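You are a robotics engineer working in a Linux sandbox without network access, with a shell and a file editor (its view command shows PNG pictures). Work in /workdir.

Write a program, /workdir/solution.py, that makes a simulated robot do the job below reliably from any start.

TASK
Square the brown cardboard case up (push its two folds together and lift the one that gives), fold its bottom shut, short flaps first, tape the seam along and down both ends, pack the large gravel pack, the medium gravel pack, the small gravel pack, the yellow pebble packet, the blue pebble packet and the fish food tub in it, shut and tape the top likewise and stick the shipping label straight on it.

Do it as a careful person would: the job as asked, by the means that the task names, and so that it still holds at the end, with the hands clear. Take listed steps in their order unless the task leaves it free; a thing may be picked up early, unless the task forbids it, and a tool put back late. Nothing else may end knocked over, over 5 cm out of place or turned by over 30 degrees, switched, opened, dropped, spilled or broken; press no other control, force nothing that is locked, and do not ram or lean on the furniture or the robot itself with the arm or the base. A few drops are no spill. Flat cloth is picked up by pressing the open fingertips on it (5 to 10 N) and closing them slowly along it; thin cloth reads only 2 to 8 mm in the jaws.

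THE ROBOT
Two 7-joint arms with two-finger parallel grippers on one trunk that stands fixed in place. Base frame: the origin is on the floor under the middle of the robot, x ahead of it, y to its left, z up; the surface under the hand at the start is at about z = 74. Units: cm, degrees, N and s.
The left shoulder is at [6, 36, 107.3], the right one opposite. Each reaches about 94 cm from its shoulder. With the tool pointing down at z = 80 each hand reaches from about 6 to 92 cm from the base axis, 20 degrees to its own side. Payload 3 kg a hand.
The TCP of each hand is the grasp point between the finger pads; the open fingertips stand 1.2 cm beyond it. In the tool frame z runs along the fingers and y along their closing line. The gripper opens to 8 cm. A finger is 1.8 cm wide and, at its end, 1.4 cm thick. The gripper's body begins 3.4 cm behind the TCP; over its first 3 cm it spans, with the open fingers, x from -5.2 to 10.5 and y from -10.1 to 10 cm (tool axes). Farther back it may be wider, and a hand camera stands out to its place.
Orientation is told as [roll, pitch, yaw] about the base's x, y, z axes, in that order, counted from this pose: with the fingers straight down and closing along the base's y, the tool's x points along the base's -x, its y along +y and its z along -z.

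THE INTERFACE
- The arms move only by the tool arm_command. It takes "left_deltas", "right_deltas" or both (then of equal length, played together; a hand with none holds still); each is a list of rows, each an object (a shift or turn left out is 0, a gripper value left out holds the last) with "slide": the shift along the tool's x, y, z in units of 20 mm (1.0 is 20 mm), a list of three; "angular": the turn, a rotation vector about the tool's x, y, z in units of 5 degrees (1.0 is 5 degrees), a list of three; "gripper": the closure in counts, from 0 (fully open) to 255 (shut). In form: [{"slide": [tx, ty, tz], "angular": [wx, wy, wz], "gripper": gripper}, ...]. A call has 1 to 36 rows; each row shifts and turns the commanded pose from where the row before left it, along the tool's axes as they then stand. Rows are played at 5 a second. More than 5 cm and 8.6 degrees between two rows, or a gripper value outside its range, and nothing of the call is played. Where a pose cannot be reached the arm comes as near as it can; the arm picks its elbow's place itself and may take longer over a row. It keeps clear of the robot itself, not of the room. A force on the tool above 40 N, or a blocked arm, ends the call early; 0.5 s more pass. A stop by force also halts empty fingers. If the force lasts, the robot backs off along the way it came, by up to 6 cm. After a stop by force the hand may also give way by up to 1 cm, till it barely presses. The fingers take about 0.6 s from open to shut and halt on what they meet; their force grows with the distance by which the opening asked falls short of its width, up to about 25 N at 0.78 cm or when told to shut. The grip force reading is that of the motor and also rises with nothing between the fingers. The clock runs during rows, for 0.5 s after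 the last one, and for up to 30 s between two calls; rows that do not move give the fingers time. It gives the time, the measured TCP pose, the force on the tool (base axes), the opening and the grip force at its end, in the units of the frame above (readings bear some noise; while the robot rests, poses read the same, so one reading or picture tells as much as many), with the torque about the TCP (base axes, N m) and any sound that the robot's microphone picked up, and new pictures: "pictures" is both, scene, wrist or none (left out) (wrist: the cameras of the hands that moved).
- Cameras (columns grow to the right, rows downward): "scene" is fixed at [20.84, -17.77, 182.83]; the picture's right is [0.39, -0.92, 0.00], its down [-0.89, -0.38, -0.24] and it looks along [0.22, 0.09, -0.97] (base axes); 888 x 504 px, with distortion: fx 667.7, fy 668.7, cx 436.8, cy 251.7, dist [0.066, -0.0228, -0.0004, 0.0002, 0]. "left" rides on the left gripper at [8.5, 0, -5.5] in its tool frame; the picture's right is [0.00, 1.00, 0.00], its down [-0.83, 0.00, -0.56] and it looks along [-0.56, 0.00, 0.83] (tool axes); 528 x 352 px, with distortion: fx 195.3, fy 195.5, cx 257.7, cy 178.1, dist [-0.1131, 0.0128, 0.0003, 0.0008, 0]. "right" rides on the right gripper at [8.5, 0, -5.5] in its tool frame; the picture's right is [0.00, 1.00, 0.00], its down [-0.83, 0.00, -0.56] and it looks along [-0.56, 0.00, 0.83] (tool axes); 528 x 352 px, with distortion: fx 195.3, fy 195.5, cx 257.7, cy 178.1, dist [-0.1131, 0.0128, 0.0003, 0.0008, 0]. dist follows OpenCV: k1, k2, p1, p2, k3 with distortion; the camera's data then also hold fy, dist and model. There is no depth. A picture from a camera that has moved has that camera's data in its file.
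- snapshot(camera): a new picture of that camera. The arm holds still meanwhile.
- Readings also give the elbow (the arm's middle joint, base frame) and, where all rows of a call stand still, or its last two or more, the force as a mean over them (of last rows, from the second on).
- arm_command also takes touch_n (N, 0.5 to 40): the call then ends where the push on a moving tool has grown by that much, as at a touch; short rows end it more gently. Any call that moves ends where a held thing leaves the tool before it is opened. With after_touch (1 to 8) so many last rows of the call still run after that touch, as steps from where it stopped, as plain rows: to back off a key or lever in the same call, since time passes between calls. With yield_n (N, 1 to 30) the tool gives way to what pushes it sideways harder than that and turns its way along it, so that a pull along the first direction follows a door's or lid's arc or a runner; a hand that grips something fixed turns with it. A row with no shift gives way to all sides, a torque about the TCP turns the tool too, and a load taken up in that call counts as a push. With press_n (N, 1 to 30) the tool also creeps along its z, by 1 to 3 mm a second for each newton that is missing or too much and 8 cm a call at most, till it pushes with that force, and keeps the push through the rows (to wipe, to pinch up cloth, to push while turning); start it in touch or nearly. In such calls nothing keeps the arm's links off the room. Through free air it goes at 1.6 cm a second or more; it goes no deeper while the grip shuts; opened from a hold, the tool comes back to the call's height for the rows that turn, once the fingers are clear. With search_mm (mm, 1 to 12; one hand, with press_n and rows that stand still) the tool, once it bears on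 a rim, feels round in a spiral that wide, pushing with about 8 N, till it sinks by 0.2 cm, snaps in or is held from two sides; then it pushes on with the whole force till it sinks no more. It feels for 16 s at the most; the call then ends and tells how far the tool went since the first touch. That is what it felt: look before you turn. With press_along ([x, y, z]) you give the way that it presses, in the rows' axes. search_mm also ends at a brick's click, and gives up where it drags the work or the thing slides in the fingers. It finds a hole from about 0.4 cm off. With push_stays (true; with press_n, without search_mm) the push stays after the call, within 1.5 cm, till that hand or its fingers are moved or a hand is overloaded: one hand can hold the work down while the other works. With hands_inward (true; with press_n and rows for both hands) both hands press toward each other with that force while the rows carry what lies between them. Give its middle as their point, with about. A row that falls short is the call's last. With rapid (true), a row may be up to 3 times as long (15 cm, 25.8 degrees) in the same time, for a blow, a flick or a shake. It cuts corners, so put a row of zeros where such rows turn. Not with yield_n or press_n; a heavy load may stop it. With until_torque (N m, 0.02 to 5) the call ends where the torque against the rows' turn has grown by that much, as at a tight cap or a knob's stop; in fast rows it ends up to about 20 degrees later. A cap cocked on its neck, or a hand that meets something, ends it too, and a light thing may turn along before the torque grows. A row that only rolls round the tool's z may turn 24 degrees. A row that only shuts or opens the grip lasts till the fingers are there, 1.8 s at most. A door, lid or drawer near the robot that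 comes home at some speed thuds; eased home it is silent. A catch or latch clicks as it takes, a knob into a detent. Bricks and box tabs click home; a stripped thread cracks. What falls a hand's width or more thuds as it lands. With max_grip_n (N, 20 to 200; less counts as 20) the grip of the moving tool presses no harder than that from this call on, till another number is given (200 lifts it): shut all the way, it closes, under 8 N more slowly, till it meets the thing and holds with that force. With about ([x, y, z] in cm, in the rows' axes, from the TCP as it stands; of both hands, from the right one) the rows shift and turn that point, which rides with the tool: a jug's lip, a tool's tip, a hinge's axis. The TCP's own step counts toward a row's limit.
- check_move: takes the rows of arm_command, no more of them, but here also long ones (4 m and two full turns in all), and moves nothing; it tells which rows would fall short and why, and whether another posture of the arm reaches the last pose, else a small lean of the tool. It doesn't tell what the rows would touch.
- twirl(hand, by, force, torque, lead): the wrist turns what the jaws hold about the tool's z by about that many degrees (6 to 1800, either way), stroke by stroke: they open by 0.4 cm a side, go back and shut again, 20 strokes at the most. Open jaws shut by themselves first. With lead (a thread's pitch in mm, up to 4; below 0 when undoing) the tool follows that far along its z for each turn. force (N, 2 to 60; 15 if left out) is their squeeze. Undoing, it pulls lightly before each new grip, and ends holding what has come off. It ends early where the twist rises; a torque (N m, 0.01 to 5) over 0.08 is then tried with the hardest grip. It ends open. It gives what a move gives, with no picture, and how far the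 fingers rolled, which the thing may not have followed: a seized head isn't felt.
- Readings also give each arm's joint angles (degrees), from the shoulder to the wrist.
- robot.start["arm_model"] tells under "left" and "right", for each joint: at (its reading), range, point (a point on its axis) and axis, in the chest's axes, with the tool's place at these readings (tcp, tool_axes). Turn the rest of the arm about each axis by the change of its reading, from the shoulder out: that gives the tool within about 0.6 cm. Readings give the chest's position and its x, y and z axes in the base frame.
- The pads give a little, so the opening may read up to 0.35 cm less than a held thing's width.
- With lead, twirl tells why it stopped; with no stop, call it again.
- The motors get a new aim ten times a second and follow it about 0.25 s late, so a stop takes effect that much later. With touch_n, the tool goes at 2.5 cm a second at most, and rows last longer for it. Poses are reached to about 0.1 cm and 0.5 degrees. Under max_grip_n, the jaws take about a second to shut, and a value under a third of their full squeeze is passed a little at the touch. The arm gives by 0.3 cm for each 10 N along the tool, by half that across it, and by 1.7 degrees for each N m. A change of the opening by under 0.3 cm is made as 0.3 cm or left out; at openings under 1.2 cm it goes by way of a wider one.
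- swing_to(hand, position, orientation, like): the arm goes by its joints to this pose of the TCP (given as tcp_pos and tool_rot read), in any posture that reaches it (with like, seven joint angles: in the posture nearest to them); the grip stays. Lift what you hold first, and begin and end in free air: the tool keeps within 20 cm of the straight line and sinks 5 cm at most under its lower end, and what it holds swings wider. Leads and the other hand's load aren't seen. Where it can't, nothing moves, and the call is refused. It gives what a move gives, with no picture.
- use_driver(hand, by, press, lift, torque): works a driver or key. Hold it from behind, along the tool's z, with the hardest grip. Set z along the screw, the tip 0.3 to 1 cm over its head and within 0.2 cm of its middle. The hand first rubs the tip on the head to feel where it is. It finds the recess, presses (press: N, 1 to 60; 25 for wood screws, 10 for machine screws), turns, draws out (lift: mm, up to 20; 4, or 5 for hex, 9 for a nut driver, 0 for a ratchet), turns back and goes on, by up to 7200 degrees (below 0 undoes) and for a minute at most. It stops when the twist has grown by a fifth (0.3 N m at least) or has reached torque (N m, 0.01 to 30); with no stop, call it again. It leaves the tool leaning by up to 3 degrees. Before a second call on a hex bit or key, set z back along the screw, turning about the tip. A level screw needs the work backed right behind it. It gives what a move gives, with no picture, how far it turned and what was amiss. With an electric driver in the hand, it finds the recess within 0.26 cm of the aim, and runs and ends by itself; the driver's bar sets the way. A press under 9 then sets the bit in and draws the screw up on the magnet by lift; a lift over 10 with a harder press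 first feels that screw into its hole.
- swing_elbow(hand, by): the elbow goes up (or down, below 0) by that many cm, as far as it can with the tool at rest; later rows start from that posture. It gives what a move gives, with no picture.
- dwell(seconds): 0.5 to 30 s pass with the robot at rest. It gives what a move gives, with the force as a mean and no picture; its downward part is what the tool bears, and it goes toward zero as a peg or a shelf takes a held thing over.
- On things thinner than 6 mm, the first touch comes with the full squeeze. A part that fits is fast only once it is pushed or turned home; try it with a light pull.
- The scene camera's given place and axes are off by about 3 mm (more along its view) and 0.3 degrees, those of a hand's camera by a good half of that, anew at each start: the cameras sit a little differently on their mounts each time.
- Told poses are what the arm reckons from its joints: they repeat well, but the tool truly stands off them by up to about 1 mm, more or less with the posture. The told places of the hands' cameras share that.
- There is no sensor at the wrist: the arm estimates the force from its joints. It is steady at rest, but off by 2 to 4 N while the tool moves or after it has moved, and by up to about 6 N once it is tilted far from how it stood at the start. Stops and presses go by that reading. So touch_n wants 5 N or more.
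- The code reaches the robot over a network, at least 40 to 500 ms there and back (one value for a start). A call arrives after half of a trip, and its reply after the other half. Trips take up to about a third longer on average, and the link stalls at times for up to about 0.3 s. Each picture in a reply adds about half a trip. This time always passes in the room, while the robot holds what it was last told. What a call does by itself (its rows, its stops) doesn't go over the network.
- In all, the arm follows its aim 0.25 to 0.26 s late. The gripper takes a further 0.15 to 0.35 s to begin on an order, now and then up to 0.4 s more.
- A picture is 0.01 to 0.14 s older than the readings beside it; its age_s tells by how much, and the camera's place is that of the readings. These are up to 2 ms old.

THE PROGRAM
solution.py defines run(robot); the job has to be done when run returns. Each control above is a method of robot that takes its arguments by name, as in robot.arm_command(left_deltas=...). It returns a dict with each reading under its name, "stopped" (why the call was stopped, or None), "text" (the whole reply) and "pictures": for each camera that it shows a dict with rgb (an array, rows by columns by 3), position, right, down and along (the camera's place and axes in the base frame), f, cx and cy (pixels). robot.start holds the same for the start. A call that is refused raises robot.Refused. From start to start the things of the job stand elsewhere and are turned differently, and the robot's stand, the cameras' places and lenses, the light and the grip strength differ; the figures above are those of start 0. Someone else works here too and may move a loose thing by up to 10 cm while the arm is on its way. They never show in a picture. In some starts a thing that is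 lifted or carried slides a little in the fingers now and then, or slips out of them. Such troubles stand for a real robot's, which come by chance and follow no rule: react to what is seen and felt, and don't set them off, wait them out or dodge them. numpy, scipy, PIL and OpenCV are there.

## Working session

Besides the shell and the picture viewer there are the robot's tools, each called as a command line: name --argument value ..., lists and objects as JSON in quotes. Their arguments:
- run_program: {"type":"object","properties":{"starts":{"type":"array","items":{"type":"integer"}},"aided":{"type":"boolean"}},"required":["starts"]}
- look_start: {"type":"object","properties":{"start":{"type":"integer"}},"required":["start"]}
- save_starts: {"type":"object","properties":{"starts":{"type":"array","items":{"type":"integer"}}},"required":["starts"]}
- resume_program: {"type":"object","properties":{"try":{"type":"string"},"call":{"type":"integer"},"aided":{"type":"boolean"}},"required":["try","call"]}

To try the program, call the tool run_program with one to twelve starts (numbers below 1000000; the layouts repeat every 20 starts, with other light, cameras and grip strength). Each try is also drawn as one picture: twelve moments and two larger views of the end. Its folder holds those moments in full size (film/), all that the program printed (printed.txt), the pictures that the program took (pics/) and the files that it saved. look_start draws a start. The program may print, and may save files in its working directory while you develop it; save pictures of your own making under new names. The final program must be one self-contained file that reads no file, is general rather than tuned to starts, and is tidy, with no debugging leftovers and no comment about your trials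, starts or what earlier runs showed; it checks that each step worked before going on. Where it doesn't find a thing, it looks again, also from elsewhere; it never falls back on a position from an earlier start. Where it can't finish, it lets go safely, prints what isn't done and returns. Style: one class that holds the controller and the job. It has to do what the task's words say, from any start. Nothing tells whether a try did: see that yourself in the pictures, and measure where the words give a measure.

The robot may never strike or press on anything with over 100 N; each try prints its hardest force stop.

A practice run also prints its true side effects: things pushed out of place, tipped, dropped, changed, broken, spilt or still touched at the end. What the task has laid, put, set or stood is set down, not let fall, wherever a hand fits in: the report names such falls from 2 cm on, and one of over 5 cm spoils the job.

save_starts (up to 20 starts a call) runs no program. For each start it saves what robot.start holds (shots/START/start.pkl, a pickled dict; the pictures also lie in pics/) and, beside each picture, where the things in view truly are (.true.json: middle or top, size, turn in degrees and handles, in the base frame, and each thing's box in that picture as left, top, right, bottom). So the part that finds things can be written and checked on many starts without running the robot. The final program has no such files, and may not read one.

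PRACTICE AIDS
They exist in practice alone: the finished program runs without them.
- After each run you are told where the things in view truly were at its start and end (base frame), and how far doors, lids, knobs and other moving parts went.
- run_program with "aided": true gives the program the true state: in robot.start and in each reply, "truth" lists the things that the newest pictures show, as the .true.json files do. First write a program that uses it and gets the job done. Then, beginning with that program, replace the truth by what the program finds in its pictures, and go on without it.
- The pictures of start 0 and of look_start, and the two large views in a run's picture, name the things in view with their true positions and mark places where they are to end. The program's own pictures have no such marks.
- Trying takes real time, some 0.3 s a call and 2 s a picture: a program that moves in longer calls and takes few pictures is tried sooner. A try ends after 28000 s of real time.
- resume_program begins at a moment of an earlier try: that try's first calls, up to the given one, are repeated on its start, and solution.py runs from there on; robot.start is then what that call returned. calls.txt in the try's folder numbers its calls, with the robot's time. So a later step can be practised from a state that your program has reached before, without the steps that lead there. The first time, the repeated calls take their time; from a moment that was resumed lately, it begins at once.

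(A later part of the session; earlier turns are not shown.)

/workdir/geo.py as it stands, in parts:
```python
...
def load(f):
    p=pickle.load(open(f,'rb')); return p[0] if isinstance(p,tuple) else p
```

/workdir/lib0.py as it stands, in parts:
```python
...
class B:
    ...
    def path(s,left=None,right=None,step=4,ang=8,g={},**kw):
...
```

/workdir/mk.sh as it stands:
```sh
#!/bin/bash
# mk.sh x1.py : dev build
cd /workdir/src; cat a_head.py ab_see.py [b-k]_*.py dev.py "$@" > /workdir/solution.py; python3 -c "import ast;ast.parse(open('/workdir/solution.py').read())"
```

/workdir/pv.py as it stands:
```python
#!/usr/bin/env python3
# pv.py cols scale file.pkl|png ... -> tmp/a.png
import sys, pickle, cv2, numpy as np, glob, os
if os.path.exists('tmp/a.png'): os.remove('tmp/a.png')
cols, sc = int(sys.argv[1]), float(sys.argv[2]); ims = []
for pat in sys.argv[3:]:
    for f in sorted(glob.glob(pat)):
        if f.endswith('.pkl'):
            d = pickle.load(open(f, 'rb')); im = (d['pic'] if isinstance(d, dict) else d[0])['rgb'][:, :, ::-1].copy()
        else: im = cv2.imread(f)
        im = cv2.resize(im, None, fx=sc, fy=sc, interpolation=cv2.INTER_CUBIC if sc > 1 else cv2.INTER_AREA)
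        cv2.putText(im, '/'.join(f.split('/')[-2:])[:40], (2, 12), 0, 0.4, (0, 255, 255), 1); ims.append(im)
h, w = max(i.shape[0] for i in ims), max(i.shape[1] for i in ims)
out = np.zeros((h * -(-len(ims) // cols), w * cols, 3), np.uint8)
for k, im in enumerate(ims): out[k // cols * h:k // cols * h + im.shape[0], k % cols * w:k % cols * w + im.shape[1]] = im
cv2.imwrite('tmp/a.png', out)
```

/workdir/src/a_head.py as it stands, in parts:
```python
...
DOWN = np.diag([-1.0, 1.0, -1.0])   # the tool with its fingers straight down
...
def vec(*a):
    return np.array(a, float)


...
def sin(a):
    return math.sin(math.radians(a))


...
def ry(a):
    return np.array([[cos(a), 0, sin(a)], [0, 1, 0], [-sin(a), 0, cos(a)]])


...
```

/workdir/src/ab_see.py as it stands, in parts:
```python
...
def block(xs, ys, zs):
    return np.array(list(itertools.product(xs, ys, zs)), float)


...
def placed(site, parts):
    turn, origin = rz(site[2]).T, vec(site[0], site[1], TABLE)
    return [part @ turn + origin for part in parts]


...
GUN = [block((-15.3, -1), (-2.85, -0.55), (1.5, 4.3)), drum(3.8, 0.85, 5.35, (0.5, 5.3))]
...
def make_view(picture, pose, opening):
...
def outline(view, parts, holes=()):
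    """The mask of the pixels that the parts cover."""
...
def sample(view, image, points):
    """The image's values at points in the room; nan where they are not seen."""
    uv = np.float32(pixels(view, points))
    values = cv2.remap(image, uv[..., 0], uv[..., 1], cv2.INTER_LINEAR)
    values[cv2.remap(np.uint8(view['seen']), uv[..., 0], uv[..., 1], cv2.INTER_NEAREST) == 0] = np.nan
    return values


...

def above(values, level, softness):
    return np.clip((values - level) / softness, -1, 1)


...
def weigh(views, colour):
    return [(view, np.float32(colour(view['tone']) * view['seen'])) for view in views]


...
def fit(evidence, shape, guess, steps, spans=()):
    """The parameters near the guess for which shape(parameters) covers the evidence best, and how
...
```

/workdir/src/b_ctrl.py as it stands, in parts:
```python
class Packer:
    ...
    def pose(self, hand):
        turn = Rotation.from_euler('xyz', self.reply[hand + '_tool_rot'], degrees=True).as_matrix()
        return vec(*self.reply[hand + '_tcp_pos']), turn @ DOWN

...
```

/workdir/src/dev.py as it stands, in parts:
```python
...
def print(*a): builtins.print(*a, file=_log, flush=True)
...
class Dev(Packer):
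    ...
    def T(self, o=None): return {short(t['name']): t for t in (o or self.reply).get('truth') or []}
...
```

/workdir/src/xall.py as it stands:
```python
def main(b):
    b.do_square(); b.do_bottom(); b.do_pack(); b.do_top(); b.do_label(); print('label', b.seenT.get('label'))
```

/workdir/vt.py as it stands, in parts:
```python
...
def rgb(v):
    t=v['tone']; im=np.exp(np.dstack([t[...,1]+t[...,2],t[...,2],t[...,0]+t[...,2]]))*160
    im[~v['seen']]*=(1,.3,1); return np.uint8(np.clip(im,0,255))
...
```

run_program --starts '[5,25,7,10]' --aided true

```text
start 5: the program ran to its end; ended at 320 s after 137 calls; force stops 0; side effects: none; picture: runs/075_start5/film.png
truly, at the start (base frame, cm): brown cardboard case middle [53.4, -15.6, 74.1], turned -78.0 degrees; large gravel pack middle [45.4, 8.3, 76.3], turned -91.0 degrees; brown cardboard case inside top [49.0, -16.5, 82.3], turned -78.0 degrees; medium gravel pack middle [53.7, 8.4, 76.0], turned -88.0 degrees; small gravel pack middle [62.0, 8.5, 75.8], turned -85.0 degrees; yellow pebble packet middle [45.3, 19.0, 75.7], turned -87.0 degrees; blue pebble packet middle [53.6, 19.1, 75.7], turned -92.0 degrees; fish food tub middle [61.9, 19.2, 76.3], turned -89.0 degrees; shipping label middle [76.5, -50.0, 81.5], turned -90.0 degrees; order tray middle [53.6, 12.9, 74.6], turned -89.0 degrees; brown cardboard case back wall middle [56.5, -31.3, 75.0], turned to 178.0 degrees (shut 90.0, open 0.0); brown cardboard case back top flap middle [65.4, -29.5, 75.0], turned to 0.0 degrees (shut 90.0, open 0.0); brown cardboard case back bottom flap middle [47.7, -33.1, 75.0], turned to 0.0 degrees (shut 90.0, open 0.0); brown cardboard case front top flap middle [62.2, -13.8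, 74.1], turned to 0.0 degrees (shut 90.0, open 0.0); brown cardboard case left wall middle [52.6, -11.7, 74.8], turned to 2.0 degrees (shut 90.0, open 0.0); brown cardboard case left top flap middle [61.1, -10.0, 74.8], turned to 0.0 degrees (shut 90.0, open 0.0)
truly, at the end (base frame, cm): large gravel pack middle [45.4, 8.3, 76.3], turned -91.0 degrees; brown cardboard case inside top [49.0, -16.5, 82.3], turned -78.0 degrees; medium gravel pack middle [53.7, 8.4, 76.0], turned -88.0 degrees; small gravel pack middle [62.0, 8.5, 75.8], turned -85.0 degrees; yellow pebble packet middle [45.3, 19.0, 75.7], turned -87.0 degrees; blue pebble packet middle [53.6, 19.1, 75.7], turned -92.0 degrees; fish food tub middle [61.9, 19.2, 76.3], turned -89.0 degrees; shipping label middle [76.5, -50.0, 81.5], turned -90.0 degrees; blue tape gun middle [64.2, -64.0, 76.9], turned -1.0 degrees; label feeder middle [80.0, -50.0, 77.7], turned -90.0 degrees; brown cardboard case right wall middle [57.3, -35.2, 74.4], turned to 2.0 degrees (shut 90.0, open 0.0); brown cardboard case right bottom flap middle [48.8, -37.0, 74.4], turned to -0.0 degrees (shut 90.0, open 0.0); brown cardboard case right top flap middle [65.9, -33.5, 74.4], turned to -0.0 degrees (shut 90.0, open 0.0); brown cardboard case back wall middle [56.5, -31.3, 75.0], turned to 178.0 degrees (shut 90.0, open 0.0); brown cardboard case back bottom flap middle [47.7, -33.1, 75.0], turned to 0.0 degrees (shut 90.0, open 0.0); brown cardboard case back top flap middle [65.4, -29.5, 75.0], turned to 0.0 degrees (shut 90.0, open 0.0)
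truly, parts that move: brown cardboard case back wall turns from 90 (shut) to 0 (open) degrees: 178 at the start, 178 to 178 on the way, 178 at the end; brown cardboard case back top flap turns from 90 (shut) to 0 (open) degrees: 0 at the start, 0 to 0 on the way, 0 at the end; brown cardboard case back bottom flap turns from 90 (shut) to 0 (open) degrees: 0 at the start, 0 to 0 on the way, 0 at the end; brown cardboard case front top flap turns from 90 (shut) to 0 (open) degrees: 0 at the start, 0 to 0 on the way, 0 at the end; brown cardboard case left wall turns from 90 (shut) to 0 (open) degrees: 2 at the start, 2 to 2 on the way, 2 at the end; brown cardboard case left top flap turns from 90 (shut) to 0 (open) degrees: 0 at the start, 0 to 0 on the way, 0 at the end; brown cardboard case front bottom flap turns from 90 (shut) to 0 (open) degrees: 0 at the start, 0 to 0 on the way, 0 at the end; brown cardboard case right wall turns from 90 (shut) to 0 (open) degrees: 2 at the start, 2 to 2 on the way, 2 at the end

start 25: the program ran to its end; ended at 312 s after 150 calls; force stops 0; side effects: none; picture: runs/075_start25/film.png
truly, at the start (base frame, cm): brown cardboard case middle [53.4, -15.6, 74.1], turned -78.0 degrees; large gravel pack middle [45.4, 8.3, 76.3], turned -91.0 degrees; brown cardboard case inside top [49.0, -16.5, 82.3], turned -78.0 degrees; medium gravel pack middle [53.7, 8.4, 76.0], turned -88.0 degrees; small gravel pack middle [62.0, 8.5, 75.8], turned -85.0 degrees; yellow pebble packet middle [45.3, 19.0, 75.7], turned -87.0 degrees; blue pebble packet middle [53.6, 19.1, 75.7], turned -92.0 degrees; fish food tub middle [61.9, 19.2, 76.3], turned -89.0 degrees; shipping label middle [76.5, -50.0, 81.5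], turned -90.0 degrees; order tray middle [53.6, 12.9, 74.6], turned -89.0 degrees; brown cardboard case back wall middle [56.6, -31.3, 75.0], turned to 178.0 degrees (shut 90.0, open 0.0); brown cardboard case back top flap middle [65.4, -29.5, 75.0], turned to 0.0 degrees (shut 90.0, open 0.0); brown cardboard case back bottom flap middle [47.7, -33.1, 75.0], turned to 0.0 degrees (shut 90.0, open 0.0); brown cardboard case front top flap middle [62.2, -13.8, 74.1], turned to 0.0 degrees (shut 90.0, open 0.0); brown cardboard case left wall middle [52.6, -11.7, 74.8], turned to 2.0 degrees (shut 90.0, open 0.0); brown cardboard case left top flap middle [61.1, -9.9, 74.8], turned to 0.0 degrees (shut 90.0, open 0.0)
truly, at the end (base frame, cm): large gravel pack middle [45.4, 8.3, 76.3], turned -91.0 degrees; brown cardboard case inside top [49.0, -16.5, 82.3], turned -78.0 degrees; medium gravel pack middle [53.7, 8.4, 76.0], turned -88.0 degrees; small gravel pack middle [62.0, 8.5, 75.8], turned -85.0 degrees; yellow pebble packet middle [45.3, 19.0, 75.7], turned -87.0 degrees; blue pebble packet middle [53.6, 19.1, 75.7], turned -92.0 degrees; fish food tub middle [61.9, 19.2, 76.3], turned -89.0 degrees; shipping label middle [76.5, -50.0, 81.5], turned -90.0 degrees
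truly, parts that move: brown cardboard case back wall turns from 90 (shut) to 0 (open) degrees: 178 at the start, 178 to 178 on the way, 178 at the end; brown cardboard case back top flap turns from 90 (shut) to 0 (open) degrees: 0 at the start, 0 to 0 on the way, 0 at the end; brown cardboard case back bottom flap turns from 90 (shut) to 0 (open) degrees: 0 at the start, 0 to 0 on the way, 0 at the end; brown cardboard case front top flap turns from 90 (shut) to 0 (open) degrees: 0 at the start, 0 to 0 on the way, 0 at the end; brown cardboard case left wall turns from 90 (shut) to 0 (open) degrees: 2 at the start, 2 to 2 on the way, 2 at the end; brown cardboard case left top flap turns from 90 (shut) to 0 (open) degrees: 0 at the start, 0 to 0 on the way, 0 at the end; brown cardboard case right wall turns from 90 (shut) to 0 (open) degrees: 2 at the start, 2 to 2 on the way, 2 at the end; brown cardboard case right bottom flap turns from 90 (shut) to 0 (open) degrees: -0 at the start, -0 to -0 on the way, -0 at the end

start 7: the program ran to its end; ended at 332 s after 141 calls; force stops 0; side effects: none; picture: runs/075_start7/film.png
truly, at the start (base frame, cm): brown cardboard case middle [42.6, -11.3, 74.1], turned -90.0 degrees; large gravel pack middle [36.5, 12.5, 76.3], turned -91.0 degrees; brown cardboard case inside top [38.1, -11.3, 82.3], turned -90.0 degrees; medium gravel pack middle [44.8, 12.7, 76.0], turned -88.0 degrees; small gravel pack middle [53.1, 12.9, 75.8], turned -85.0 degrees; yellow pebble packet middle [36.2, 23.2, 75.7], turned -86.0 degrees; blue pebble packet middle [44.5, 23.4, 75.7], turned -91.0 degrees; fish food tub middle [52.8, 23.6, 76.3], turned -88.0 degrees; shipping label middle [69.5, -44.8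, 81.5], turned -90.0 degrees; brown cardboard case back top flap middle [51.7, -27.2, 75.0], turned to 0.0 degrees (shut 90.0, open 0.0); brown cardboard case back wall middle [42.7, -27.3, 75.0], turned to 178.0 degrees (shut 90.0, open 0.0); order tray middle [44.7, 17.2, 74.6], turned -88.0 degrees; brown cardboard case back bottom flap middle [33.6, -27.3, 75.0], turned to 0.0 degrees (shut 90.0, open 0.0); brown cardboard case front top flap middle [51.6, -11.2, 74.1], turned to 0.0 degrees (shut 90.0, open 0.0); teal t-shirt middle [76.1, 32.9, 77.4], its own corners (two of the hem, then the upper outer ends) [[77.3, 29.7, 75.2], [77.9, 32.3, 74.5], [84.7, 38.8, 74.5], [66.2, 30.2, 74.6]], the middle of its top edge [74.4, 37.3, 74.6], 21% lying open; pink washing tub middle [76.0, 32.8, 77.5], turned 0.0 degrees
truly, at the end (base frame, cm): brown cardboard case middle [42.6, -11.3, 74.1], turned -90.0 degrees; large gravel pack middle [36.5, 12.5, 76.3], turned -91.0 degrees; brown cardboard case inside top [38.1, -11.3, 82.3], turned -90.0 degrees; medium gravel pack middle [44.8, 12.7, 76.0], turned -88.0 degrees; small gravel pack middle [53.1, 12.9, 75.8], turned -85.0 degrees; yellow pebble packet middle [36.2, 23.2, 75.7], turned -86.0 degrees; blue pebble packet middle [44.5, 23.4, 75.7], turned -91.0 degrees; fish food tub middle [52.8, 23.6, 76.3], turned -88.0 degrees; shipping label middle [69.5, -44.8, 81.5], turned -90.0 degrees; blue tape gun middle [60.8, -59.9, 76.9], turned 2.0 degrees; label feeder middle [73.0, -44.7, 77.7], turned -90.0 degrees; brown cardboard case right top flap middle [51.4, -31.2, 74.4], turned to -0.0 degrees (shut 90.0, open 0.0); brown cardboard case right wall middle [42.7, -31.3, 74.4], turned to 2.0 degrees (shut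 90.0, open 0.0); brown cardboard case back top flap middle [51.7, -27.2, 75.0], turned to 0.0 degrees (shut 90.0, open 0.0); order tray middle [44.7, 17.2, 74.6], turned -88.0 degrees; brown cardboard case back wall middle [42.7, -27.3, 75.0], turned to 178.0 degrees (shut 90.0, open 0.0)
truly, parts that move: brown cardboard case back top flap turns from 90 (shut) to 0 (open) degrees: 0 at the start, 0 to 0 on the way, 0 at the end; brown cardboard case back wall turns from 90 (shut) to 0 (open) degrees: 178 at the start, 178 to 178 on the way, 178 at the end; brown cardboard case back bottom flap turns from 90 (shut) to 0 (open) degrees: 0 at the start, 0 to 0 on the way, 0 at the end; brown cardboard case front top flap turns from 90 (shut) to 0 (open) degrees: 0 at the start, 0 to 0 on the way, 0 at the end; brown cardboard case left top flap turns from 90 (shut) to 0 (open) degrees: 0 at the start, 0 to 0 on the way, 0 at the end; brown cardboard case left wall turns from 90 (shut) to 0 (open) degrees: 2 at the start, 2 to 2 on the way, 2 at the end; brown cardboard case front bottom flap turns from 90 (shut) to 0 (open) degrees: 0 at the start, 0 to 0 on the way, 0 at the end; brown cardboard case right top flap turns from 90 (shut) to 0 (open) degrees: -0 at the start, -0 to -0 on the way, -0 at the end

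start 10: the program ran to its end; ended at 389 s after 147 calls; force stops 0; side effects: none; picture: runs/075_start10/film.png
truly, at the start (base frame, cm): brown cardboard case middle [49.0, -10.0, 74.1], turned -90.0 degrees; large gravel pack middle [37.7, 12.0, 76.3], turned -92.0 degrees; brown cardboard case inside top [44.5, -10.0, 82.3], turned -90.0 degrees; medium gravel pack middle [46.0, 12.0, 76.0], turned -89.0 degrees; small gravel pack middle [54.3, 12.0, 75.8], turned -86.0 degrees; yellow pebble packet middle [37.7, 22.7, 75.7], turned -88.0 degrees; blue pebble packet middle [46.0, 22.7, 75.7], turned -93.0 degrees; fish food tub middle [54.3, 22.7, 76.3], turned -90.0 degrees; shipping label middle [66.5, -45.0, 81.5], turned -90.0 degrees; brown cardboard case back wall middle [49.0, -26.0, 75.0], turned to 178.0 degrees (shut 90.0, open 0.0); brown cardboard case back bottom flap middle [40.0, -26.0, 75.0], turned to 0.0 degrees (shut 90.0, open 0.0); teal t-shirt middle [76.2, 32.9, 77.4], its own corners (two of the hem, then the upper outer ends) [[77.3, 29.7, 75.2], [78.0, 32.3, 74.5], [84.8, 38.7, 74.5], [66.2, 30.2, 74.6]], the middle of its top edge [74.5, 37.3, 74.6], 21% lying open; brown cardboard case back top flap middle [58.0, -26.0, 75.0], turned to 0.0 degrees (shut 90.0, open 0.0); pink washing tub middle [76.0, 32.8, 77.5], turned 0.0 degrees; brown cardboard case front bottom flap middle [40.0, -10.0, 74.1], turned to 0.0 degrees (shut 90.0, open 0.0); order tray middle [46.0, 16.5, 74.6], turned -90.0 degrees
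truly, at the end (base frame, cm): large gravel pack middle [37.7, 12.0, 76.3], turned -92.0 degrees; brown cardboard case inside top [44.5, -10.0, 82.3], turned -90.0 degrees; medium gravel pack middle [46.0, 12.0, 76.0], turned -89.0 degrees; small gravel pack middle [54.3, 12.0, 75.8], turned -86.0 degrees; yellow pebble packet middle [37.7, 22.7, 75.7], turned -88.0 degrees; blue pebble packet middle [46.0, 22.7, 75.7], turned -93.0 degrees; fish food tub middle [54.3, 22.7, 76.3], turned -90.0 degrees; shipping label middle [66.5, -45.0, 81.5], turned -90.0 degrees; blue tape gun middle [49.3, -56.7, 76.9], turned 10.0 degrees; label feeder middle [70.0, -45.0, 77.7], turned -90.0 degrees; brown cardboard case right wall middle [49.0, -30.0, 74.4], turned to 2.0 degrees (shut 90.0, open 0.0); brown cardboard case right bottom flap middle [40.3, -30.0, 74.4], turned to -0.0 degrees (shut 90.0, open 0.0); brown cardboard case back wall middle [49.0, -26.0, 75.0], turned to 178.0 degrees (shut 90.0, open 0.0); brown cardboard case back bottom flap middle [40.0, -26.0, 75.0], turned to 0.0 degrees (shut 90.0, open 0.0); brown cardboard case back top flap middle [58.0, -26.0, 75.0], turned to 0.0 degrees (shut 90.0, open 0.0)
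truly, parts that move: brown cardboard case back wall turns from 90 (shut) to 0 (open) degrees: 178 at the start, 178 to 178 on the way, 178 at the end; brown cardboard case back bottom flap turns from 90 (shut) to 0 (open) degrees: 0 at the start, 0 to 0 on the way, 0 at the end; brown cardboard case back top flap turns from 90 (shut) to 0 (open) degrees: 0 at the start, 0 to 0 on the way, 0 at the end; brown cardboard case front bottom flap turns from 90 (shut) to 0 (open) degrees: 0 at the start, 0 to 0 on the way, 0 at the end; brown cardboard case left wall turns from 90 (shut) to 0 (open) degrees: 2 at the start, 2 to 2 on the way, 2 at the end; brown cardboard case left bottom flap turns from 90 (shut) to 0 (open) degrees: 0 at the start, 0 to 0 on the way, 0 at the end; brown cardboard case front top flap turns from 90 (shut) to 0 (open) degrees: 0 at the start, 0 to 0 on the way, 0 at the end; brown cardboard case right bottom flap turns from 90 (shut) to 0 (open) degrees: -0 at the start, -0 to -0 on the way, -0 at the end
```

```bash
cd /workdir && for d in $(ls -d runs/075*); do echo == $d; cat $d/log.txt | sed -E 's/ [lrb]W=[0-9]+//g; s/^main:[0-9]+ R\([^)]*\) //' | cut -c1-420 | grep -v ^survey | awk '{k=$0; sub(/^F\([^)]*\) /,"",k); if (k!=p) print; p=k}'; done
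```

```text
== runs/075_start10
t24 tape gun(49.5 -56.7 10.0) err(0.5 0.3 0.0) q0.56 
F(-1 -3 -6) w2.20  gun(2.9 1.7 0.3)t3 
F(-1 4 -4) w2.20 gun(2.9 1.7 0.2)t87 
F(0 4 -3) w2.20 gun(2.9 1.6 0.3)t87 
F(0 3 -3) w2.20 gun(3.0 1.7 0.2)t88 
F(-1 4 -2) w2.20 gun(3.0 1.7 0.2)t89 
F(0 4 -3) w2.20 gun(3.0 1.7 0.2)t87 
F(-1 -2 -5) w2.20  gun(2.9 1.7 0.1)t3 
t97 tape gun(49.7 -56.4 10.0) err(0.4 0.2 0.0) q0.56 
F(-1 -1 -6) w2.20  gun(3.0 1.7 0.2)t3 
F(0 4 -4) w2.20 gun(3.0 1.7 0.2)t87 
F(0 4 -3) w2.20 gun(3.0 1.6 0.2)t87 
F(0 5 -3) w2.20 gun(2.9 1.7 0.2)t87 
F(1 4 -3) w2.20 gun(3.0 1.7 0.2)t89 
F(0 4 -3) w2.20 gun(3.0 1.7 0.2)t87 
F(-1 -1 -6) w2.20  gun(3.0 1.7 0.2)t3 
t169 tape gun(49.9 -56.6 9.8) err(0.5 0.2 -0.2) q0.56 
F(-1 -2 -6) w2.20  gun(2.9 1.8 0.2)t3 
F(0 4 -3) w2.20 gun(3.0 1.7 0.2)t87 
F(0 3 -3) w2.20 gun(3.0 1.7 0.2)t88 
F(0 4 -3) w2.20 gun(2.9 1.7 0.2)t89 
F(-1 4 -3) w2.20 gun(3.0 1.8 0.1)t88 
F(0 -2 -5) w2.20  gun(2.9 1.7 0.1)t3 
t244 tape gun(49.9 -56.5 9.5) err(0.5 0.3 -0.5) q0.55 
F(0 -1 -5) w2.22  gun(2.9 1.6 0.1)t3 
F(-1 3 -4) w2.22 gun(2.9 1.7 0.1)t87 
F(0 4 -4) w2.21 gun(2.9 1.7 0.2)t87 
F(1 4 -2) w2.21 gun(2.9 1.7 0.1)t88 
F(0 4 -3) w2.21 gun(2.8 1.7 0.1)t89 
F(1 4 -3) w2.21 gun(2.9 1.7 0.1)t88 
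F(-1 -2 -6) w2.20  gun(2.9 1.7 0.1)t3 
t316 tape gun(49.7 -55.6 13.4) err(0.5 0.2 -0.6) q0.57 
F(-1 -2 -5) w2.20  gun(3.0 1.7 0.0)t2 
F(0 4 -2) w2.20 gun(3.0 1.7 0.1)t88 
F(0 4 -2) w2.20 gun(3.0 1.7 0.0)t88 
F(0 3 -3) w2.20 gun(3.0 1.7 0.0)t90 
F(0 4 -3) w2.20 gun(3.1 1.7 0.1)t88 
F(-1 -2 -5) w2.20  gun(3.0 1.7 0.1)t2 
t389 tape gun(49.7 -56.5 9.8) err(0.4 0.2 -0.2) q0.57 
== runs/075_start25
t13 tape gun(64.2 -64.2 -0.8) err(0.3 -0.2 1.2) q0.55 
F(1 -1 -3) w2.21 gun(3.1 1.8 0.2)t3 
F(0 -2 -3) w2.21 gun(3.2 1.8 0.1)t88 
F(0 -3 -4) w2.21 gun(3.1 1.7 0.1)t87 
F(1 1 -3) w2.21 gun(3.2 1.8 0.1)t88 
F(1 -1 -2) w2.21 gun(3.1 1.8 0.2)t89 
F(1 -2 -3) w2.21 gun(3.1 1.8 0.1)t88 
F(0 1 -4) w2.21 gun(3.1 1.8 0.2)t3 
t76 tape gun(64.6 -64.4 -0.6) err(0.3 -0.3 0.4) q0.57 
F(0 1 -3) w2.21 gun(3.0 1.8 0.2)t3 
F(2 -2 -2) w2.21 gun(3.0 1.8 0.1)t87 
F(0 1 -3) w2.21 gun(3.0 1.7 0.1)t88 
F(0 0 -2) w2.21 gun(3.0 1.8 0.1)t89 
F(-1 -2 -5) w2.21 gun(3.1 1.8 0.1)t88 
F(-2 1 -3) w2.21 gun(3.0 1.8 0.2)t3 
t140 tape gun(64.7 -64.4 -0.8) err(0.4 -0.3 0.2) q0.55 
F(0 1 -3) w2.21  gun(2.9 1.7 0.1)t3 
F(1 -1 -4) w2.21 gun(3.0 1.7 0.1)t88 
F(0 -2 -4) w2.21 gun(2.9 1.7 -0.0)t88 
F(0 -1 -4) w2.21 gun(2.9 1.8 0.0)t88 
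F(0 0 -2) w2.21 gun(3.0 1.8 0.0)t89 
F(0 0 -4) w2.21 gun(2.9 1.8 0.0)t88 
F(0 2 -3) w2.21  gun(2.9 1.7 0.0)t2 
t206 tape gun(64.6 -64.1 -0.7) err(0.3 -0.2 0.3) q0.58 
take_gun:791 L(34.0 20.0 116.0) F(0 0 0) R(61.4 -65.8 107.0) F(0 1 1) TROUBLE stopped in row 14 (right hand): the held thing left the tool heard: thud
    q (26 -44 3 145 2 79 27) (-21 6 -9 117 18 40 -41) []
EXC stopped in row 14 (right hand): the held thing left the tool clock: 221.8 | left_tcp_pos: [33.98, 20.02, 115.96] | left_tool_rot: [-0.1, -0.1, -0.1] | left_contact_force: [-0.3, -0.1, 0.1] | left_torque: [0.11, 0.06, 0.05] | left_width: 8.0 | left_grip_force: 0.1 | left_joint angles: [25.7, -43.8, 3.1, 144.6, 2.2, 79.0, 27.4] | left_elbow: [-8.49, 42.49, 135.8] | right_tcp_pos: [61.39, -65.84, 107.0] | right_tool
  truth slip3 t=224
t233 tape gun(66.8 -80.9 18.1) err(0.3 -0.2 0.1) q0.55 
F(0 0 -3) w2.21  gun(3.2 1.8 -0.2)t1 
F(0 -2 -3) w2.21 gun(3.2 1.8 -0.2)t88 
F(0 -2 -3) w2.21 gun(3.1 1.7 -0.3)t89 
F(0 1 -2) w2.21 gun(3.1 1.8 -0.2)t89 
F(1 0 -2) w2.21 gun(3.2 1.8 -0.2)t89 
F(-2 1 -4) w2.21 gun(3.1 1.8 -0.2)t1 
ABORT the tape gun was not seen as it should be ['find_gun:550']
  truth abort t=311 
== runs/075_start5
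t21 tape gun(63.9 -64.2 -1.8) err(0.1 -0.2 0.2) q0.61 
take_gun:791 L(45.9 20.0 122.0) F(-1 0 0) R(60.7 -65.7 90.8) F(-1 1 -1) TROUBLE stopped in row 6 (right hand): the held thing left the tool
    q (20 -24 2 121 0 82 21) (-23 20 -5 123 32 20 -54) []
EXC stopped in row 6 (right hand): the held thing left the tool clock: 35.9 | left_tcp_pos: [45.91, 20.03, 121.98] | left_tool_rot: [0.2, -0.4, 0.1] | left_contact_force: [-1.4, -0.1, -0.5] | left_torque: [-0.11, -0.12, 0.0] | left_width: 8.0 | left_grip_force: 0.1 | left_joint angles: [19.6, -23.5, 1.9, 121.2, 0.4, 82.1, 21.4] | left_elbow: [1.12, 37.42, 139.59] | right_tcp_pos: [60.69, -65.7, 90.81] | right_tool_ro
  truth slip0 t=38
t44 tape gun(61.9 -65.8 -6.5) err(0.0 -0.1 0.5) q0.60 
F(0 0 -5) w2.18  gun(3.2 1.7 0.1)t3 
F(-2 -1 -6) w2.18 gun(3.3 1.7 0.2)t88 
F(-1 0 -6) w2.18 gun(3.3 1.8 0.1)t87 
F(-1 -1 -5) w2.18 gun(3.3 1.7 0.2)t88 
F(-2 -1 -6) w2.18 gun(3.3 1.7 0.1)t89 
F(0 -1 -7) w2.18 gun(3.3 1.7 0.1)t88 
F(0 0 -5) w2.18 gun(3.3 1.7 0.1)t3 
t114 tape gun(64.3 -64.0 -1.0) err(0.1 -0.1 -0.0) q0.62 
F(-1 1 -4) w2.18 gun(3.0 1.7 -0.0)t2 
F(-1 -1 -5) w2.18 gun(3.0 1.7 -0.0)t88 
F(0 -1 -5) w2.18 gun(3.0 1.7 0.0)t88 
F(-2 -1 -5) w2.18 gun(3.0 1.7 -0.1)t88 
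F(-1 0 -5) w2.18 gun(3.0 1.7 -0.1)t89 
F(-1 0 -6) w2.18 gun(3.1 1.7 -0.1)t88 
F(-1 0 -5) w2.18 gun(3.0 1.8 -0.0)t2 
t184 tape gun(64.1 -64.2 -1.7) err(0.1 -0.1 0.3) q0.61 
F(0 0 -5) w2.18 gun(2.7 1.8 -3.4)t12 
F(0 0 -5) w2.18 gun(2.7 1.7 -3.3)t98 
F(0 -1 -6) w2.18 gun(2.8 1.7 -3.2)t99 
F(-1 0 -6) w2.18 gun(2.8 1.6 -3.2)t96 
F(-1 0 -4) w2.18 gun(2.8 1.7 -3.3)t91 
F(0 -1 -6) w2.18 gun(2.8 1.7 -3.2)t97 
F(0 0 -5) w2.15 gun(2.8 1.7 -3.4)t12 
t252 tape gun(63.9 -64.3 -1.5) err(0.1 -0.2 0.5) q0.60 
F(0 1 -5) w2.18 gun(3.1 1.7 0.0)t2 
F(0 -2 -7) w2.18 gun(3.1 1.8 -0.0)t88 
F(0 -1 -6) w2.18 gun(3.2 1.7 -0.0)t88 
F(-2 1 -5) w2.18 gun(3.1 1.7 0.1)t89 
F(0 0 -6) w2.18 gun(3.2 1.7 0.1)t88 
F(1 0 -5) w2.18 gun(3.1 1.7 0.0)t2 
t319 tape gun(64.3 -64.2 -1.1) err(0.1 -0.2 -0.1) q0.61 
== runs/075_start7
t12 tape gun(60.8 -60.3 1.4) err(0.4 -0.1 0.4) q0.63 
F(0 0 -5) w2.21  gun(2.9 1.8 0.2)t3 
F(-2 0 -5) w2.21 gun(3.0 1.7 0.3)t87 
F(-1 0 -4) w2.21 gun(2.9 1.8 0.2)t87 
F(-2 0 -2) w2.21 gun(3.0 1.8 0.2)t87 
F(-3 -1 -3) w2.21 gun(3.0 1.7 0.2)t89 
F(-2 0 -2) w2.21 gun(2.9 1.7 0.3)t87 
F(1 0 -4) w2.21  gun(2.9 1.8 0.2)t3 
t77 tape gun(61.5 -59.9 2.3) err(0.6 -0.1 0.3) q0.62 
F(2 -2 -5) w2.21  gun(3.0 1.7 0.0)t2 
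F(-2 1 -3) w2.21 gun(3.0 1.6 -0.0)t87 
F(-1 0 -2) w2.21 gun(2.9 1.7 0.0)t88 
F(-2 -1 -4) w2.21 gun(3.0 1.7 0.0)t88 
F(-2 1 -4) w2.21 gun(2.9 1.6 0.0)t89 
F(-3 2 -4) w2.21 gun(3.0 1.7 -0.0)t88 
F(1 -1 -5) w2.21  gun(2.9 1.7 -0.0)t2 
t141 tape gun(61.4 -60.0 2.3) err(0.5 -0.1 0.3) q0.60 
F(0 0 -6) w2.21  gun(2.9 1.7 0.2)t3 
F(-2 0 -4) w2.21 gun(3.0 1.7 0.2)t87 
F(-1 0 -3) w2.21 gun(2.9 1.8 0.2)t87 
F(-1 0 -4) w2.21 gun(2.9 1.7 0.2)t88 
F(-4 0 -3) w2.21 gun(2.9 1.8 0.2)t89 
F(-2 1 -3) w2.21 gun(2.9 1.7 0.2)t87 
F(1 -1 -4) w2.21  gun(2.9 1.7 0.2)t3 
t205 tape gun(61.3 -59.1 6.5) err(0.5 -0.1 0.5) q0.63 
F(0 0 -4) w2.21  gun(3.0 1.7 0.1)t3 
F(-1 1 -3) w2.21 gun(3.0 1.7 0.1)t87 
F(-2 0 -3) w2.21 gun(3.0 1.7 0.1)t88 
F(-4 -1 -4) w2.21 gun(3.0 1.7 0.1)t89 
F(-1 0 -4) w2.21 gun(3.0 1.7 0.1)t88 
F(2 0 -4) w2.21  gun(2.9 1.8 0.1)t2 
t268 tape gun(61.1 -60.2 2.6) err(0.4 -0.1 0.6) q0.59 
F(0 -2 -4) w2.21  gun(3.0 1.8 0.1)t3 
F(-1 -1 -3) w2.21 gun(3.0 1.7 0.1)t88 
F(-2 2 -3) w2.21 gun(2.9 1.7 0.1)t87 
F(0 1 -3) w2.21 gun(3.0 1.8 0.1)t88 
F(-3 1 -4) w2.21 gun(2.9 1.8 0.1)t89 
F(0 0 -3) w2.21 gun(3.0 1.7 0.1)t88 
F(1 0 -4) w2.21  gun(2.9 1.7 0.1)t3 
t332 tape gun(61.4 -59.9 2.4) err(0.6 0.0 0.4) q0.61 
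```

```bash
cd /workdir && ls runs/075_start5/pics/*right.png runs/075_start25/pics/*right.png | tr '\n' ' '
```

```text
runs/075_start25/pics/000_right.png runs/075_start25/pics/009_right.png runs/075_start25/pics/013_right.png runs/075_start25/pics/025_right.png runs/075_start25/pics/048_right.png runs/075_start25/pics/059_right.png runs/075_start25/pics/082_right.png runs/075_start25/pics/093_right.png runs/075_start25/pics/115_right.png runs/075_start25/pics/129_right.png runs/075_start25/pics/133_right.png runs/075_start25/pics/137_right.png runs/075_start25/pics/148_right.png runs/075_start25/pics/168_right.png runs/075_start25/pics/172_right.png runs/075_start25/pics/176_right.png runs/075_start25/pics/180_right.png runs/075_start25/pics/183_right.png runs/075_start5/pics/000_right.png runs/075_start5/pics/009_right.png runs/075_start5/pics/016_right.png runs/075_start5/pics/020_right.png runs/075_start5/pics/035_right.png runs/075_start5/pics/040_right.png runs/075_start5/pics/052_right.png runs/075_start5/pics/076_right.png runs/075_start5/pics/088_right.png runs/075_start5/pics/110_right.png runs/075_start5/pics/121_right.png runs/075_start5/pics/142_right.png runs/075_start5/pics/152_right.png runs/075_start5/pics/171_right.png 
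```

```bash
cd /workdir && ./pv.py 3 0.8 runs/075_start5/pics/{052,088,121,152}_right.png runs/075_start25/pics/{025,148}_right.png runs/075_start25/pics/{133,137,168}_right.png
```

```text
(no output)
```

View /workdir/tmp/a.png

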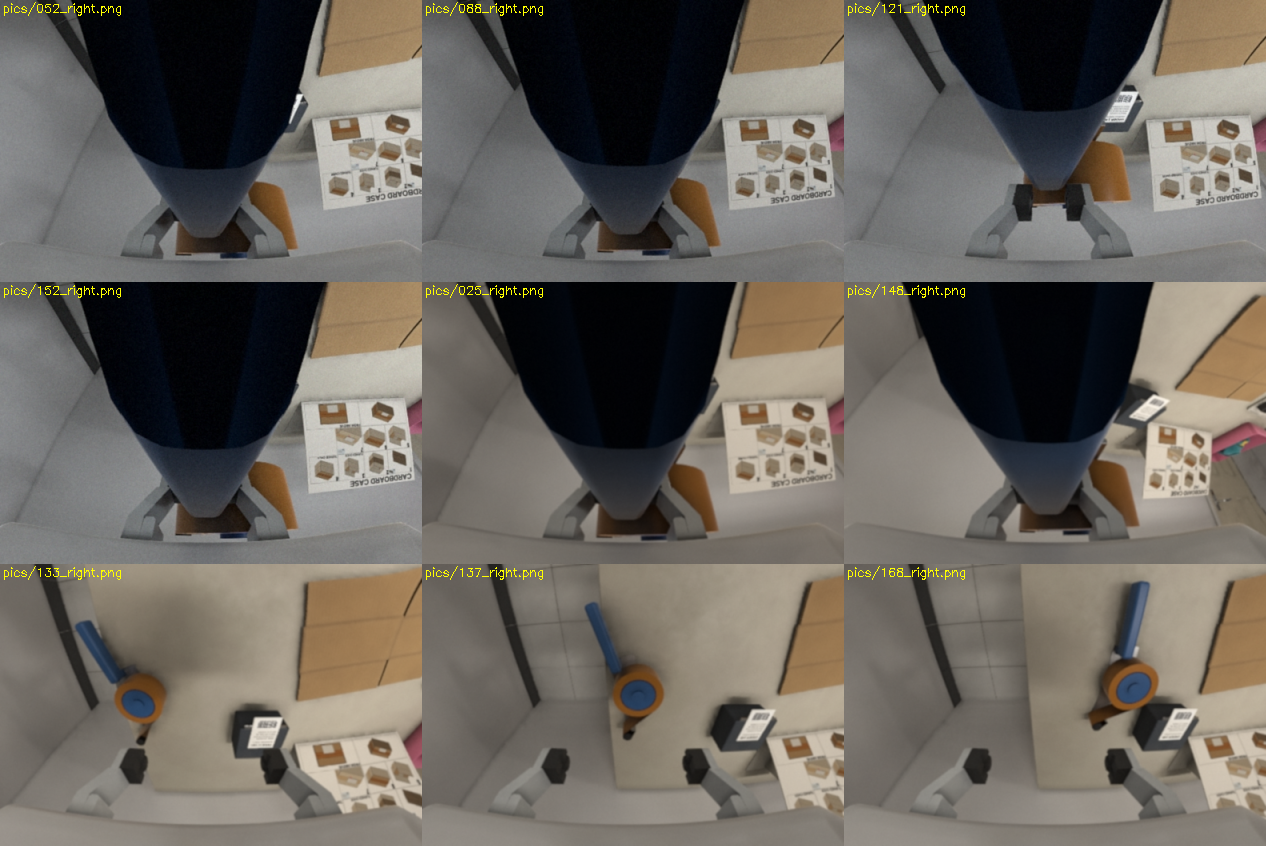

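```bash
cd /workdir
cat vt.py; cat > tmp/t3.py <<'E'
import sys; sys.path.insert(0,'/workdir')
from vt import *
import json, glob
def orange(tone): return above(tone[...,0]-tone[...,1],0.62,0.15)
def held(pose, dip, along=0):
    turn = pose[1] @ DOWN @ ry(21)
    pivot = vec(-13.5,0,4.3)
    return [((GUN[1]-pivot) @ ry(dip).T + pivot - vec(-3.2+along,-1.7,2.9)) @ turn.T + pose[0]]
ims=[]
for run,ids in (('075_start5',(52,88,121,152)),('075_start25',(25,59,93,148)),('075_start7',None),('075_start10',None)):
    d=pickle.load(open(glob.glob('runs/%s/v02*'%run)[0],'rb')); p0=d['pic']; P,R=d['pose']
    C0=np.column_stack([p0[k] for k in ('right','down','along')]); Cm=R.T@C0; pm=R.T@(np.array(p0['position'])-P)
    for f in sorted(glob.glob('runs/%s/pics/*right.png'%run)):
        im=cv2.imread(f)[:,:,::-1]
        if im[20:100,220:300].mean()>30: continue
        j=json.load(open(f[:-3]+'json')); pic=dict(p0); pic['rgb']=im
        v=make_view(pic,(P,R),2.2); v['tone']-=d['table']
        v['seen']&=(v['tone'][...,2]>-1.6)&(v['tone'][...,1]<0.25)
        ev=weigh([v],orange); (dip,),q=fit(ev,lambda p:held((P,R),p[0]),(0,),(2,),(8,))
        print(run,f[-13:-10],'dip %.1f q %.2f'%(dip,q))
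        if len(ims)<12 and run in('075_start5','075_start25'):
            o=rgb(v).copy(); m=outline(v,held((P,R),dip)); o[cv2.Canny(m*255,1,1)>0]=(0,255,0); o[~v['seen']]//=2; ims.append(o[200:420,300:560])
cv2.imwrite('tmp/a.png',np.vstack([np.hstack(ims[:4]),np.hstack(ims[4:8])])[:,:,::-1])
E
./mk.sh xall.py; python3 tmp/t3.py
```

```text
import sys,glob,pickle,json,time
exec(open('/workdir/src/a_head.py').read()+open('/workdir/src/ab_see.py').read())
np.set_printoptions(precision=2,suppress=True,linewidth=200)
def start_views(n):
    d=pickle.load(open('/workdir/shots/%d/start.pkl'%n,'rb')); T={}; V={}
    for f in glob.glob('/workdir/shots/%d/pics/*.true.json'%n):
        for t in json.load(open(f))['things']: T[t['name']]=t
    for h in ('left','right'):
        pose=(vec(*d[h+'_tcp_pos']),Rotation.from_euler('xyz',d[h+'_tool_rot'],degrees=True).as_matrix()@DOWN)
        v=make_view(d['pictures'][h],pose,8); v['tone']-=table_tone(v); V[h]=v
    return V,T
def rgb(v):
    t=v['tone']; im=np.exp(np.dstack([t[...,1]+t[...,2],t[...,2],t[...,0]+t[...,2]]))*160
    im[~v['seen']]*=(1,.3,1); return np.uint8(np.clip(im,0,255))
def draw(im,v,shape,c=(0,255,0)):
    parts,holes=shape if isinstance(shape,tuple) else (shape,())
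    cv2.drawContours(im,cv2.findContours(outline(v,parts,holes),cv2.RETR_LIST,cv2.CHAIN_APPROX_NONE)[0],-1,c,1); return im
075_start5 052 dip 0.2 q 0.60
075_start5 088 dip 1.1 q 0.48
075_start5 121 dip 15.1 q 0.53
075_start5 152 dip 0.6 q 0.55
075_start25 025 dip -24.0 q 0.00
075_start25 059 dip 0.2 q 0.56
075_start25 093 dip -24.0 q 0.00
075_start25 148 dip 1.6 q 0.35
075_start7 025 dip 14.3 q 0.16
075_start7 060 dip 15.6 q 0.06
075_start7 093 dip 14.3 q 0.14
075_start7 125 dip 13.6 q 0.15
075_start7 155 dip 14.3 q 0.13
075_start10 033 dip 13.5 q 0.16
075_start10 069 dip 13.5 q 0.16
075_start10 103 dip 13.2 q 0.16
075_start10 134 dip 13.8 q 0.16
075_start10 165 dip 13.7 q 0.16
```

View /workdir/tmp/a.png

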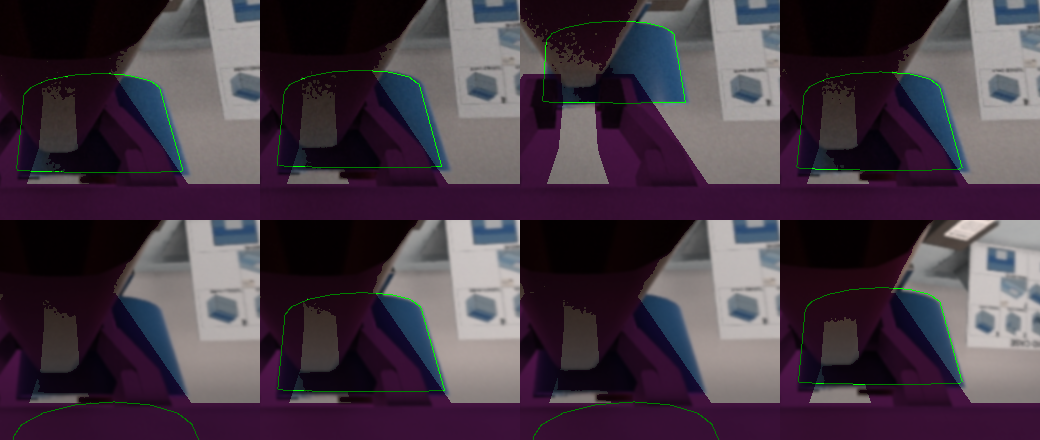

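```bash
cd /workdir && python3 - <<'E'
p='tmp/t3.py'; s=open(p).read()
s=s.replace("v['seen']&=(v['tone'][...,2]>-1.6)&(v['tone'][...,1]<0.25)","v['seen']&=outline(v,[(block((-12,-1),(-2.95,-0.45),(1.3,4.3))-vec(-3.2,-1.7,2.9))@(R@DOWN@ry(21)).T+P])==0")
s=s.replace("(0,),(2,),(8,))","(6,),(2,),(6,))").replace("[:,:,::-1])\n","[:,:,:])\n") 
s=s.replace("ims[4:8])])[:,:,::-1]","ims[4:8])])")
s=s.replace("in('075_start5','075_start25')","in('075_start5','075_start7')")
open(p,'w').write(s)
E
python3 tmp/t3.py
```

```text
075_start5 052 dip 4.5 q 0.73
075_start5 088 dip 4.5 q 0.55
075_start5 121 dip 15.2 q 0.89
075_start5 152 dip 4.5 q 0.70
075_start25 025 dip 4.6 q 0.31
075_start25 059 dip 4.6 q 0.48
075_start25 093 dip 4.6 q 0.20
075_start25 148 dip 4.6 q 0.33
075_start7 025 dip 4.5 q 0.65
075_start7 060 dip 4.5 q 0.74
075_start7 093 dip 4.6 q 0.70
075_start7 125 dip 4.6 q 0.75
075_start7 155 dip 4.5 q 0.69
075_start10 033 dip 4.7 q 0.62
075_start10 069 dip 4.7 q 0.64
075_start10 103 dip 4.7 q 0.60
075_start10 134 dip 4.6 q 0.73
075_start10 165 dip 4.7 q 0.64
```

View /workdir/tmp/a.png

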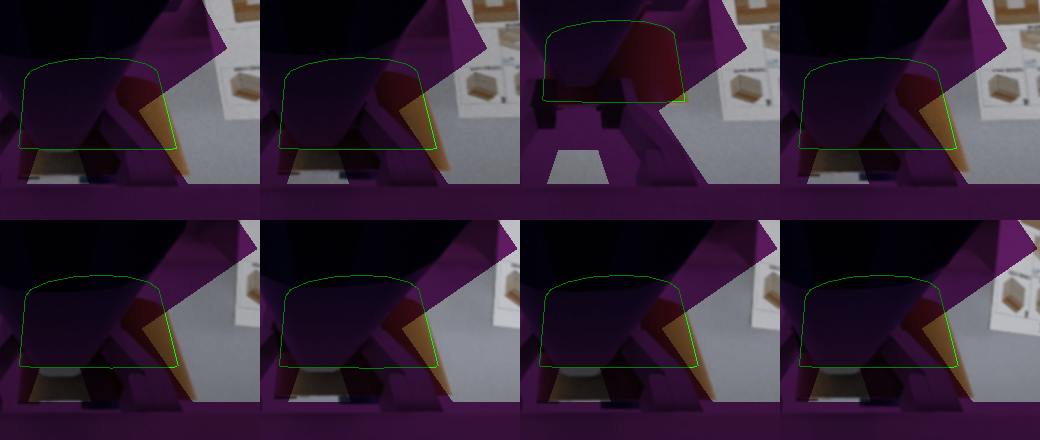

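```bash
cd /workdir && python3 - <<'E'
p='src/ab_see.py'; s=open(p).read()
s=s.replace('''def above(values, level, softness):''','''def gun_sag(view, pose):
    """How far the nose of the held tape gun hangs under its line. The gun pivots on its handle's end,
    so the lower rim of its roll moves along an arc. None if the roll is not seen on that arc."""
    dips = np.arange(-8, 24, 0.2)
    arc = np.array([ry(dip) @ vec(13.5, 6.3, -3.8) + vec(-10.3, 0, 1.4) for dip in dips])
    tone = sample(view, view['tone'], (arc @ (pose[1] @ DOWN @ ry(21)).T + pose[0])[None])[0]
    roll = tone[:, 0] - tone[:, 1] > 0.45
    ends = np.flatnonzero(roll[:-1] & ~roll[1:])
    return 27.6 * sin(dips[ends[0]]) if len(ends) else None


def above(values, level, softness):''')
open(p,'w').write(s)
p='tmp/t3.py'; s=open(p).read()
i=s.index("        v['seen']&="); 
s=s[:i]+"        print(run,f[-13:-10],gun_sag(v,(P,R)))\n"
open(p,'w').write(s)
E
python3 tmp/t3.py; grep -h "gun(.*)t[0-9]* *$" runs/075_start{5,25,7,10}/log.txt | grep -E "t([0-9]|1[0-9]) *$" | awk 'NR%2==1' | sed 's/.*gun/gun/' | tr '\n' ' '
```

```text
075_start5 052 3.4227616193791374e-15
075_start5 088 0.7706372287705052
075_start5 121 7.0503029190278275
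075_start5 152 0.3853561773604133
075_start25 025 -0.3853561773604064
075_start25 059 -0.1926827842237356
075_start25 093 -0.1926827842237356
075_start25 148 0.289021241608388
075_start7 025 -0.2890212416083807
075_start7 060 -0.09634197906017167
075_start7 093 -0.2890212416083807
075_start7 125 -0.1926827842237356
075_start7 155 -0.09634197906017167
075_start10 033 -0.1926827842237356
075_start10 069 -0.1926827842237356
075_start10 103 -0.09634197906017167
075_start10 134 -0.1926827842237356
075_start10 165 3.4227616193791374e-15
gun(3.2 1.7 0.1)t3  gun(3.0 1.7 -0.0)t2  gun(2.7 1.8 -3.4)t12  gun(3.1 1.7 0.0)t2  gun(3.1 1.8 0.2)t3  gun(3.0 1.8 0.2)t3  gun(2.9 1.7 0.1)t3  gun(3.2 1.8 -0.2)t1  gun(2.9 1.8 0.2)t3  gun(3.0 1.7 0.0)t2  gun(2.9 1.7 0.2)t3  gun(3.0 1.7 0.1)t3  gun(3.0 1.8 0.1)t3  gun(2.9 1.7 0.3)t3  gun(3.0 1.7 0.2)t3  gun(2.9 1.8 0.2)t3  gun(2.9 1.6 0.1)t3  gun(3.0 1.7 0.0)t2  
```

```bash
cd /workdir && cat >> vt.py <<'E'
def load(f):
    d=pickle.load(open(glob.glob('/workdir/runs/'+f+'*')[0] if not f.endswith('.pkl') else f,'rb')); v=make_view(d['pic'],d['pose'],d['width']); v['tone']-=d['table']; return v,d
def unfold(v,site,top,s):
    ys=np.arange(-20,20,0.1); xs=np.arange(-9,9,0.1); X,Y=np.meshgrid(xs,ys,indexing='ij')
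    P=np.dstack([X,np.clip(Y,-12.3,12.3),top-np.maximum(abs(Y)-12.3,0)]); t=sample(v,v['tone'],placed(site,[P])[0]); t[:,s*ys<-12.3]=np.nan
    return t
def toim(t):
    t=np.nan_to_num(t,nan=-3); return np.uint8(np.clip(np.exp(np.dstack([t[...,1]+t[...,2],t[...,2],t[...,0]+t[...,2]]))*190,0,255))
E
cat > tmp/t4.py <<'E'
import sys; sys.path.insert(0,'/workdir')
from vt import *
rows=[]
for fs,site in ((('071_start15/v12','071_start15/v13'),(45.8,-31,-0.7)),(('072_start5/v02','072_start5/v03'),(52.8,-25.2,0))):
    for f,s in zip(fs,(1,-1)):
        v,d=load(f); t=unfold(v,site,18.15,s); w=t[...,0]-t[...,1]
        rows.append(np.hstack([toim(t),cv2.applyColorMap(np.uint8(np.clip(np.nan_to_num(w)*160,0,255)),cv2.COLORMAP_JET)]))
        print(f,'top',np.nanmean(w[::10,100:300],1),'\n wall',np.nanmean(w[::10,330:370] if s>0 else w[::10,30:70],1))
cv2.imwrite('tmp/a.png',cv2.resize(np.vstack(rows),None,fx=1.3,fy=1.3))
E
python3 tmp/t4.py
```

```text
071_start15/v12 top [0.22 0.39 0.42 0.43 0.42 0.42 0.43 1.17 1.19 1.19 1.18 1.11 0.43 0.43 0.42 0.42 0.42 0.22] 
 wall [0.28 0.5  0.5  0.52 0.53 0.53 0.53 0.63 0.6  0.58 0.54 0.52 0.52 0.5  0.5  0.49 0.48 0.09]
071_start15/v13 top [0.08 0.39 0.42 0.42 0.42 0.42 0.42 0.99 1.06 1.07 1.08 0.98 0.42 0.42 0.42 0.42 0.41 0.19] 
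 wall [0.12 0.45 0.47 0.47 0.47 0.47 0.49 0.71 0.72 0.7  0.71 0.67 0.49 0.48 0.47 0.47 0.45 0.14]
072_start5/v02 top [0.14 0.38 0.42 0.43 0.43 0.43 0.42 1.08 1.17 1.17 1.18 1.15 0.44 0.42 0.42 0.42 0.41 0.34] 
 wall [0.13 0.43 0.45 0.46 0.47 0.46 0.46 0.64 0.67 0.65 0.66 0.66 0.47 0.44 0.44 0.44 0.41 0.09]
072_start5/v03 top [0.22 0.41 0.43 0.43 0.43 0.43 0.45 0.85 0.89 0.9  0.93 0.72 0.42 0.42 0.42 0.42 0.4  0.06] 
 wall [0.33 0.47 0.47 0.47 0.49 0.49 0.48 0.47 0.48 0.5  0.49 0.5  0.48 0.48 0.49 0.48 0.43 0.04]
```

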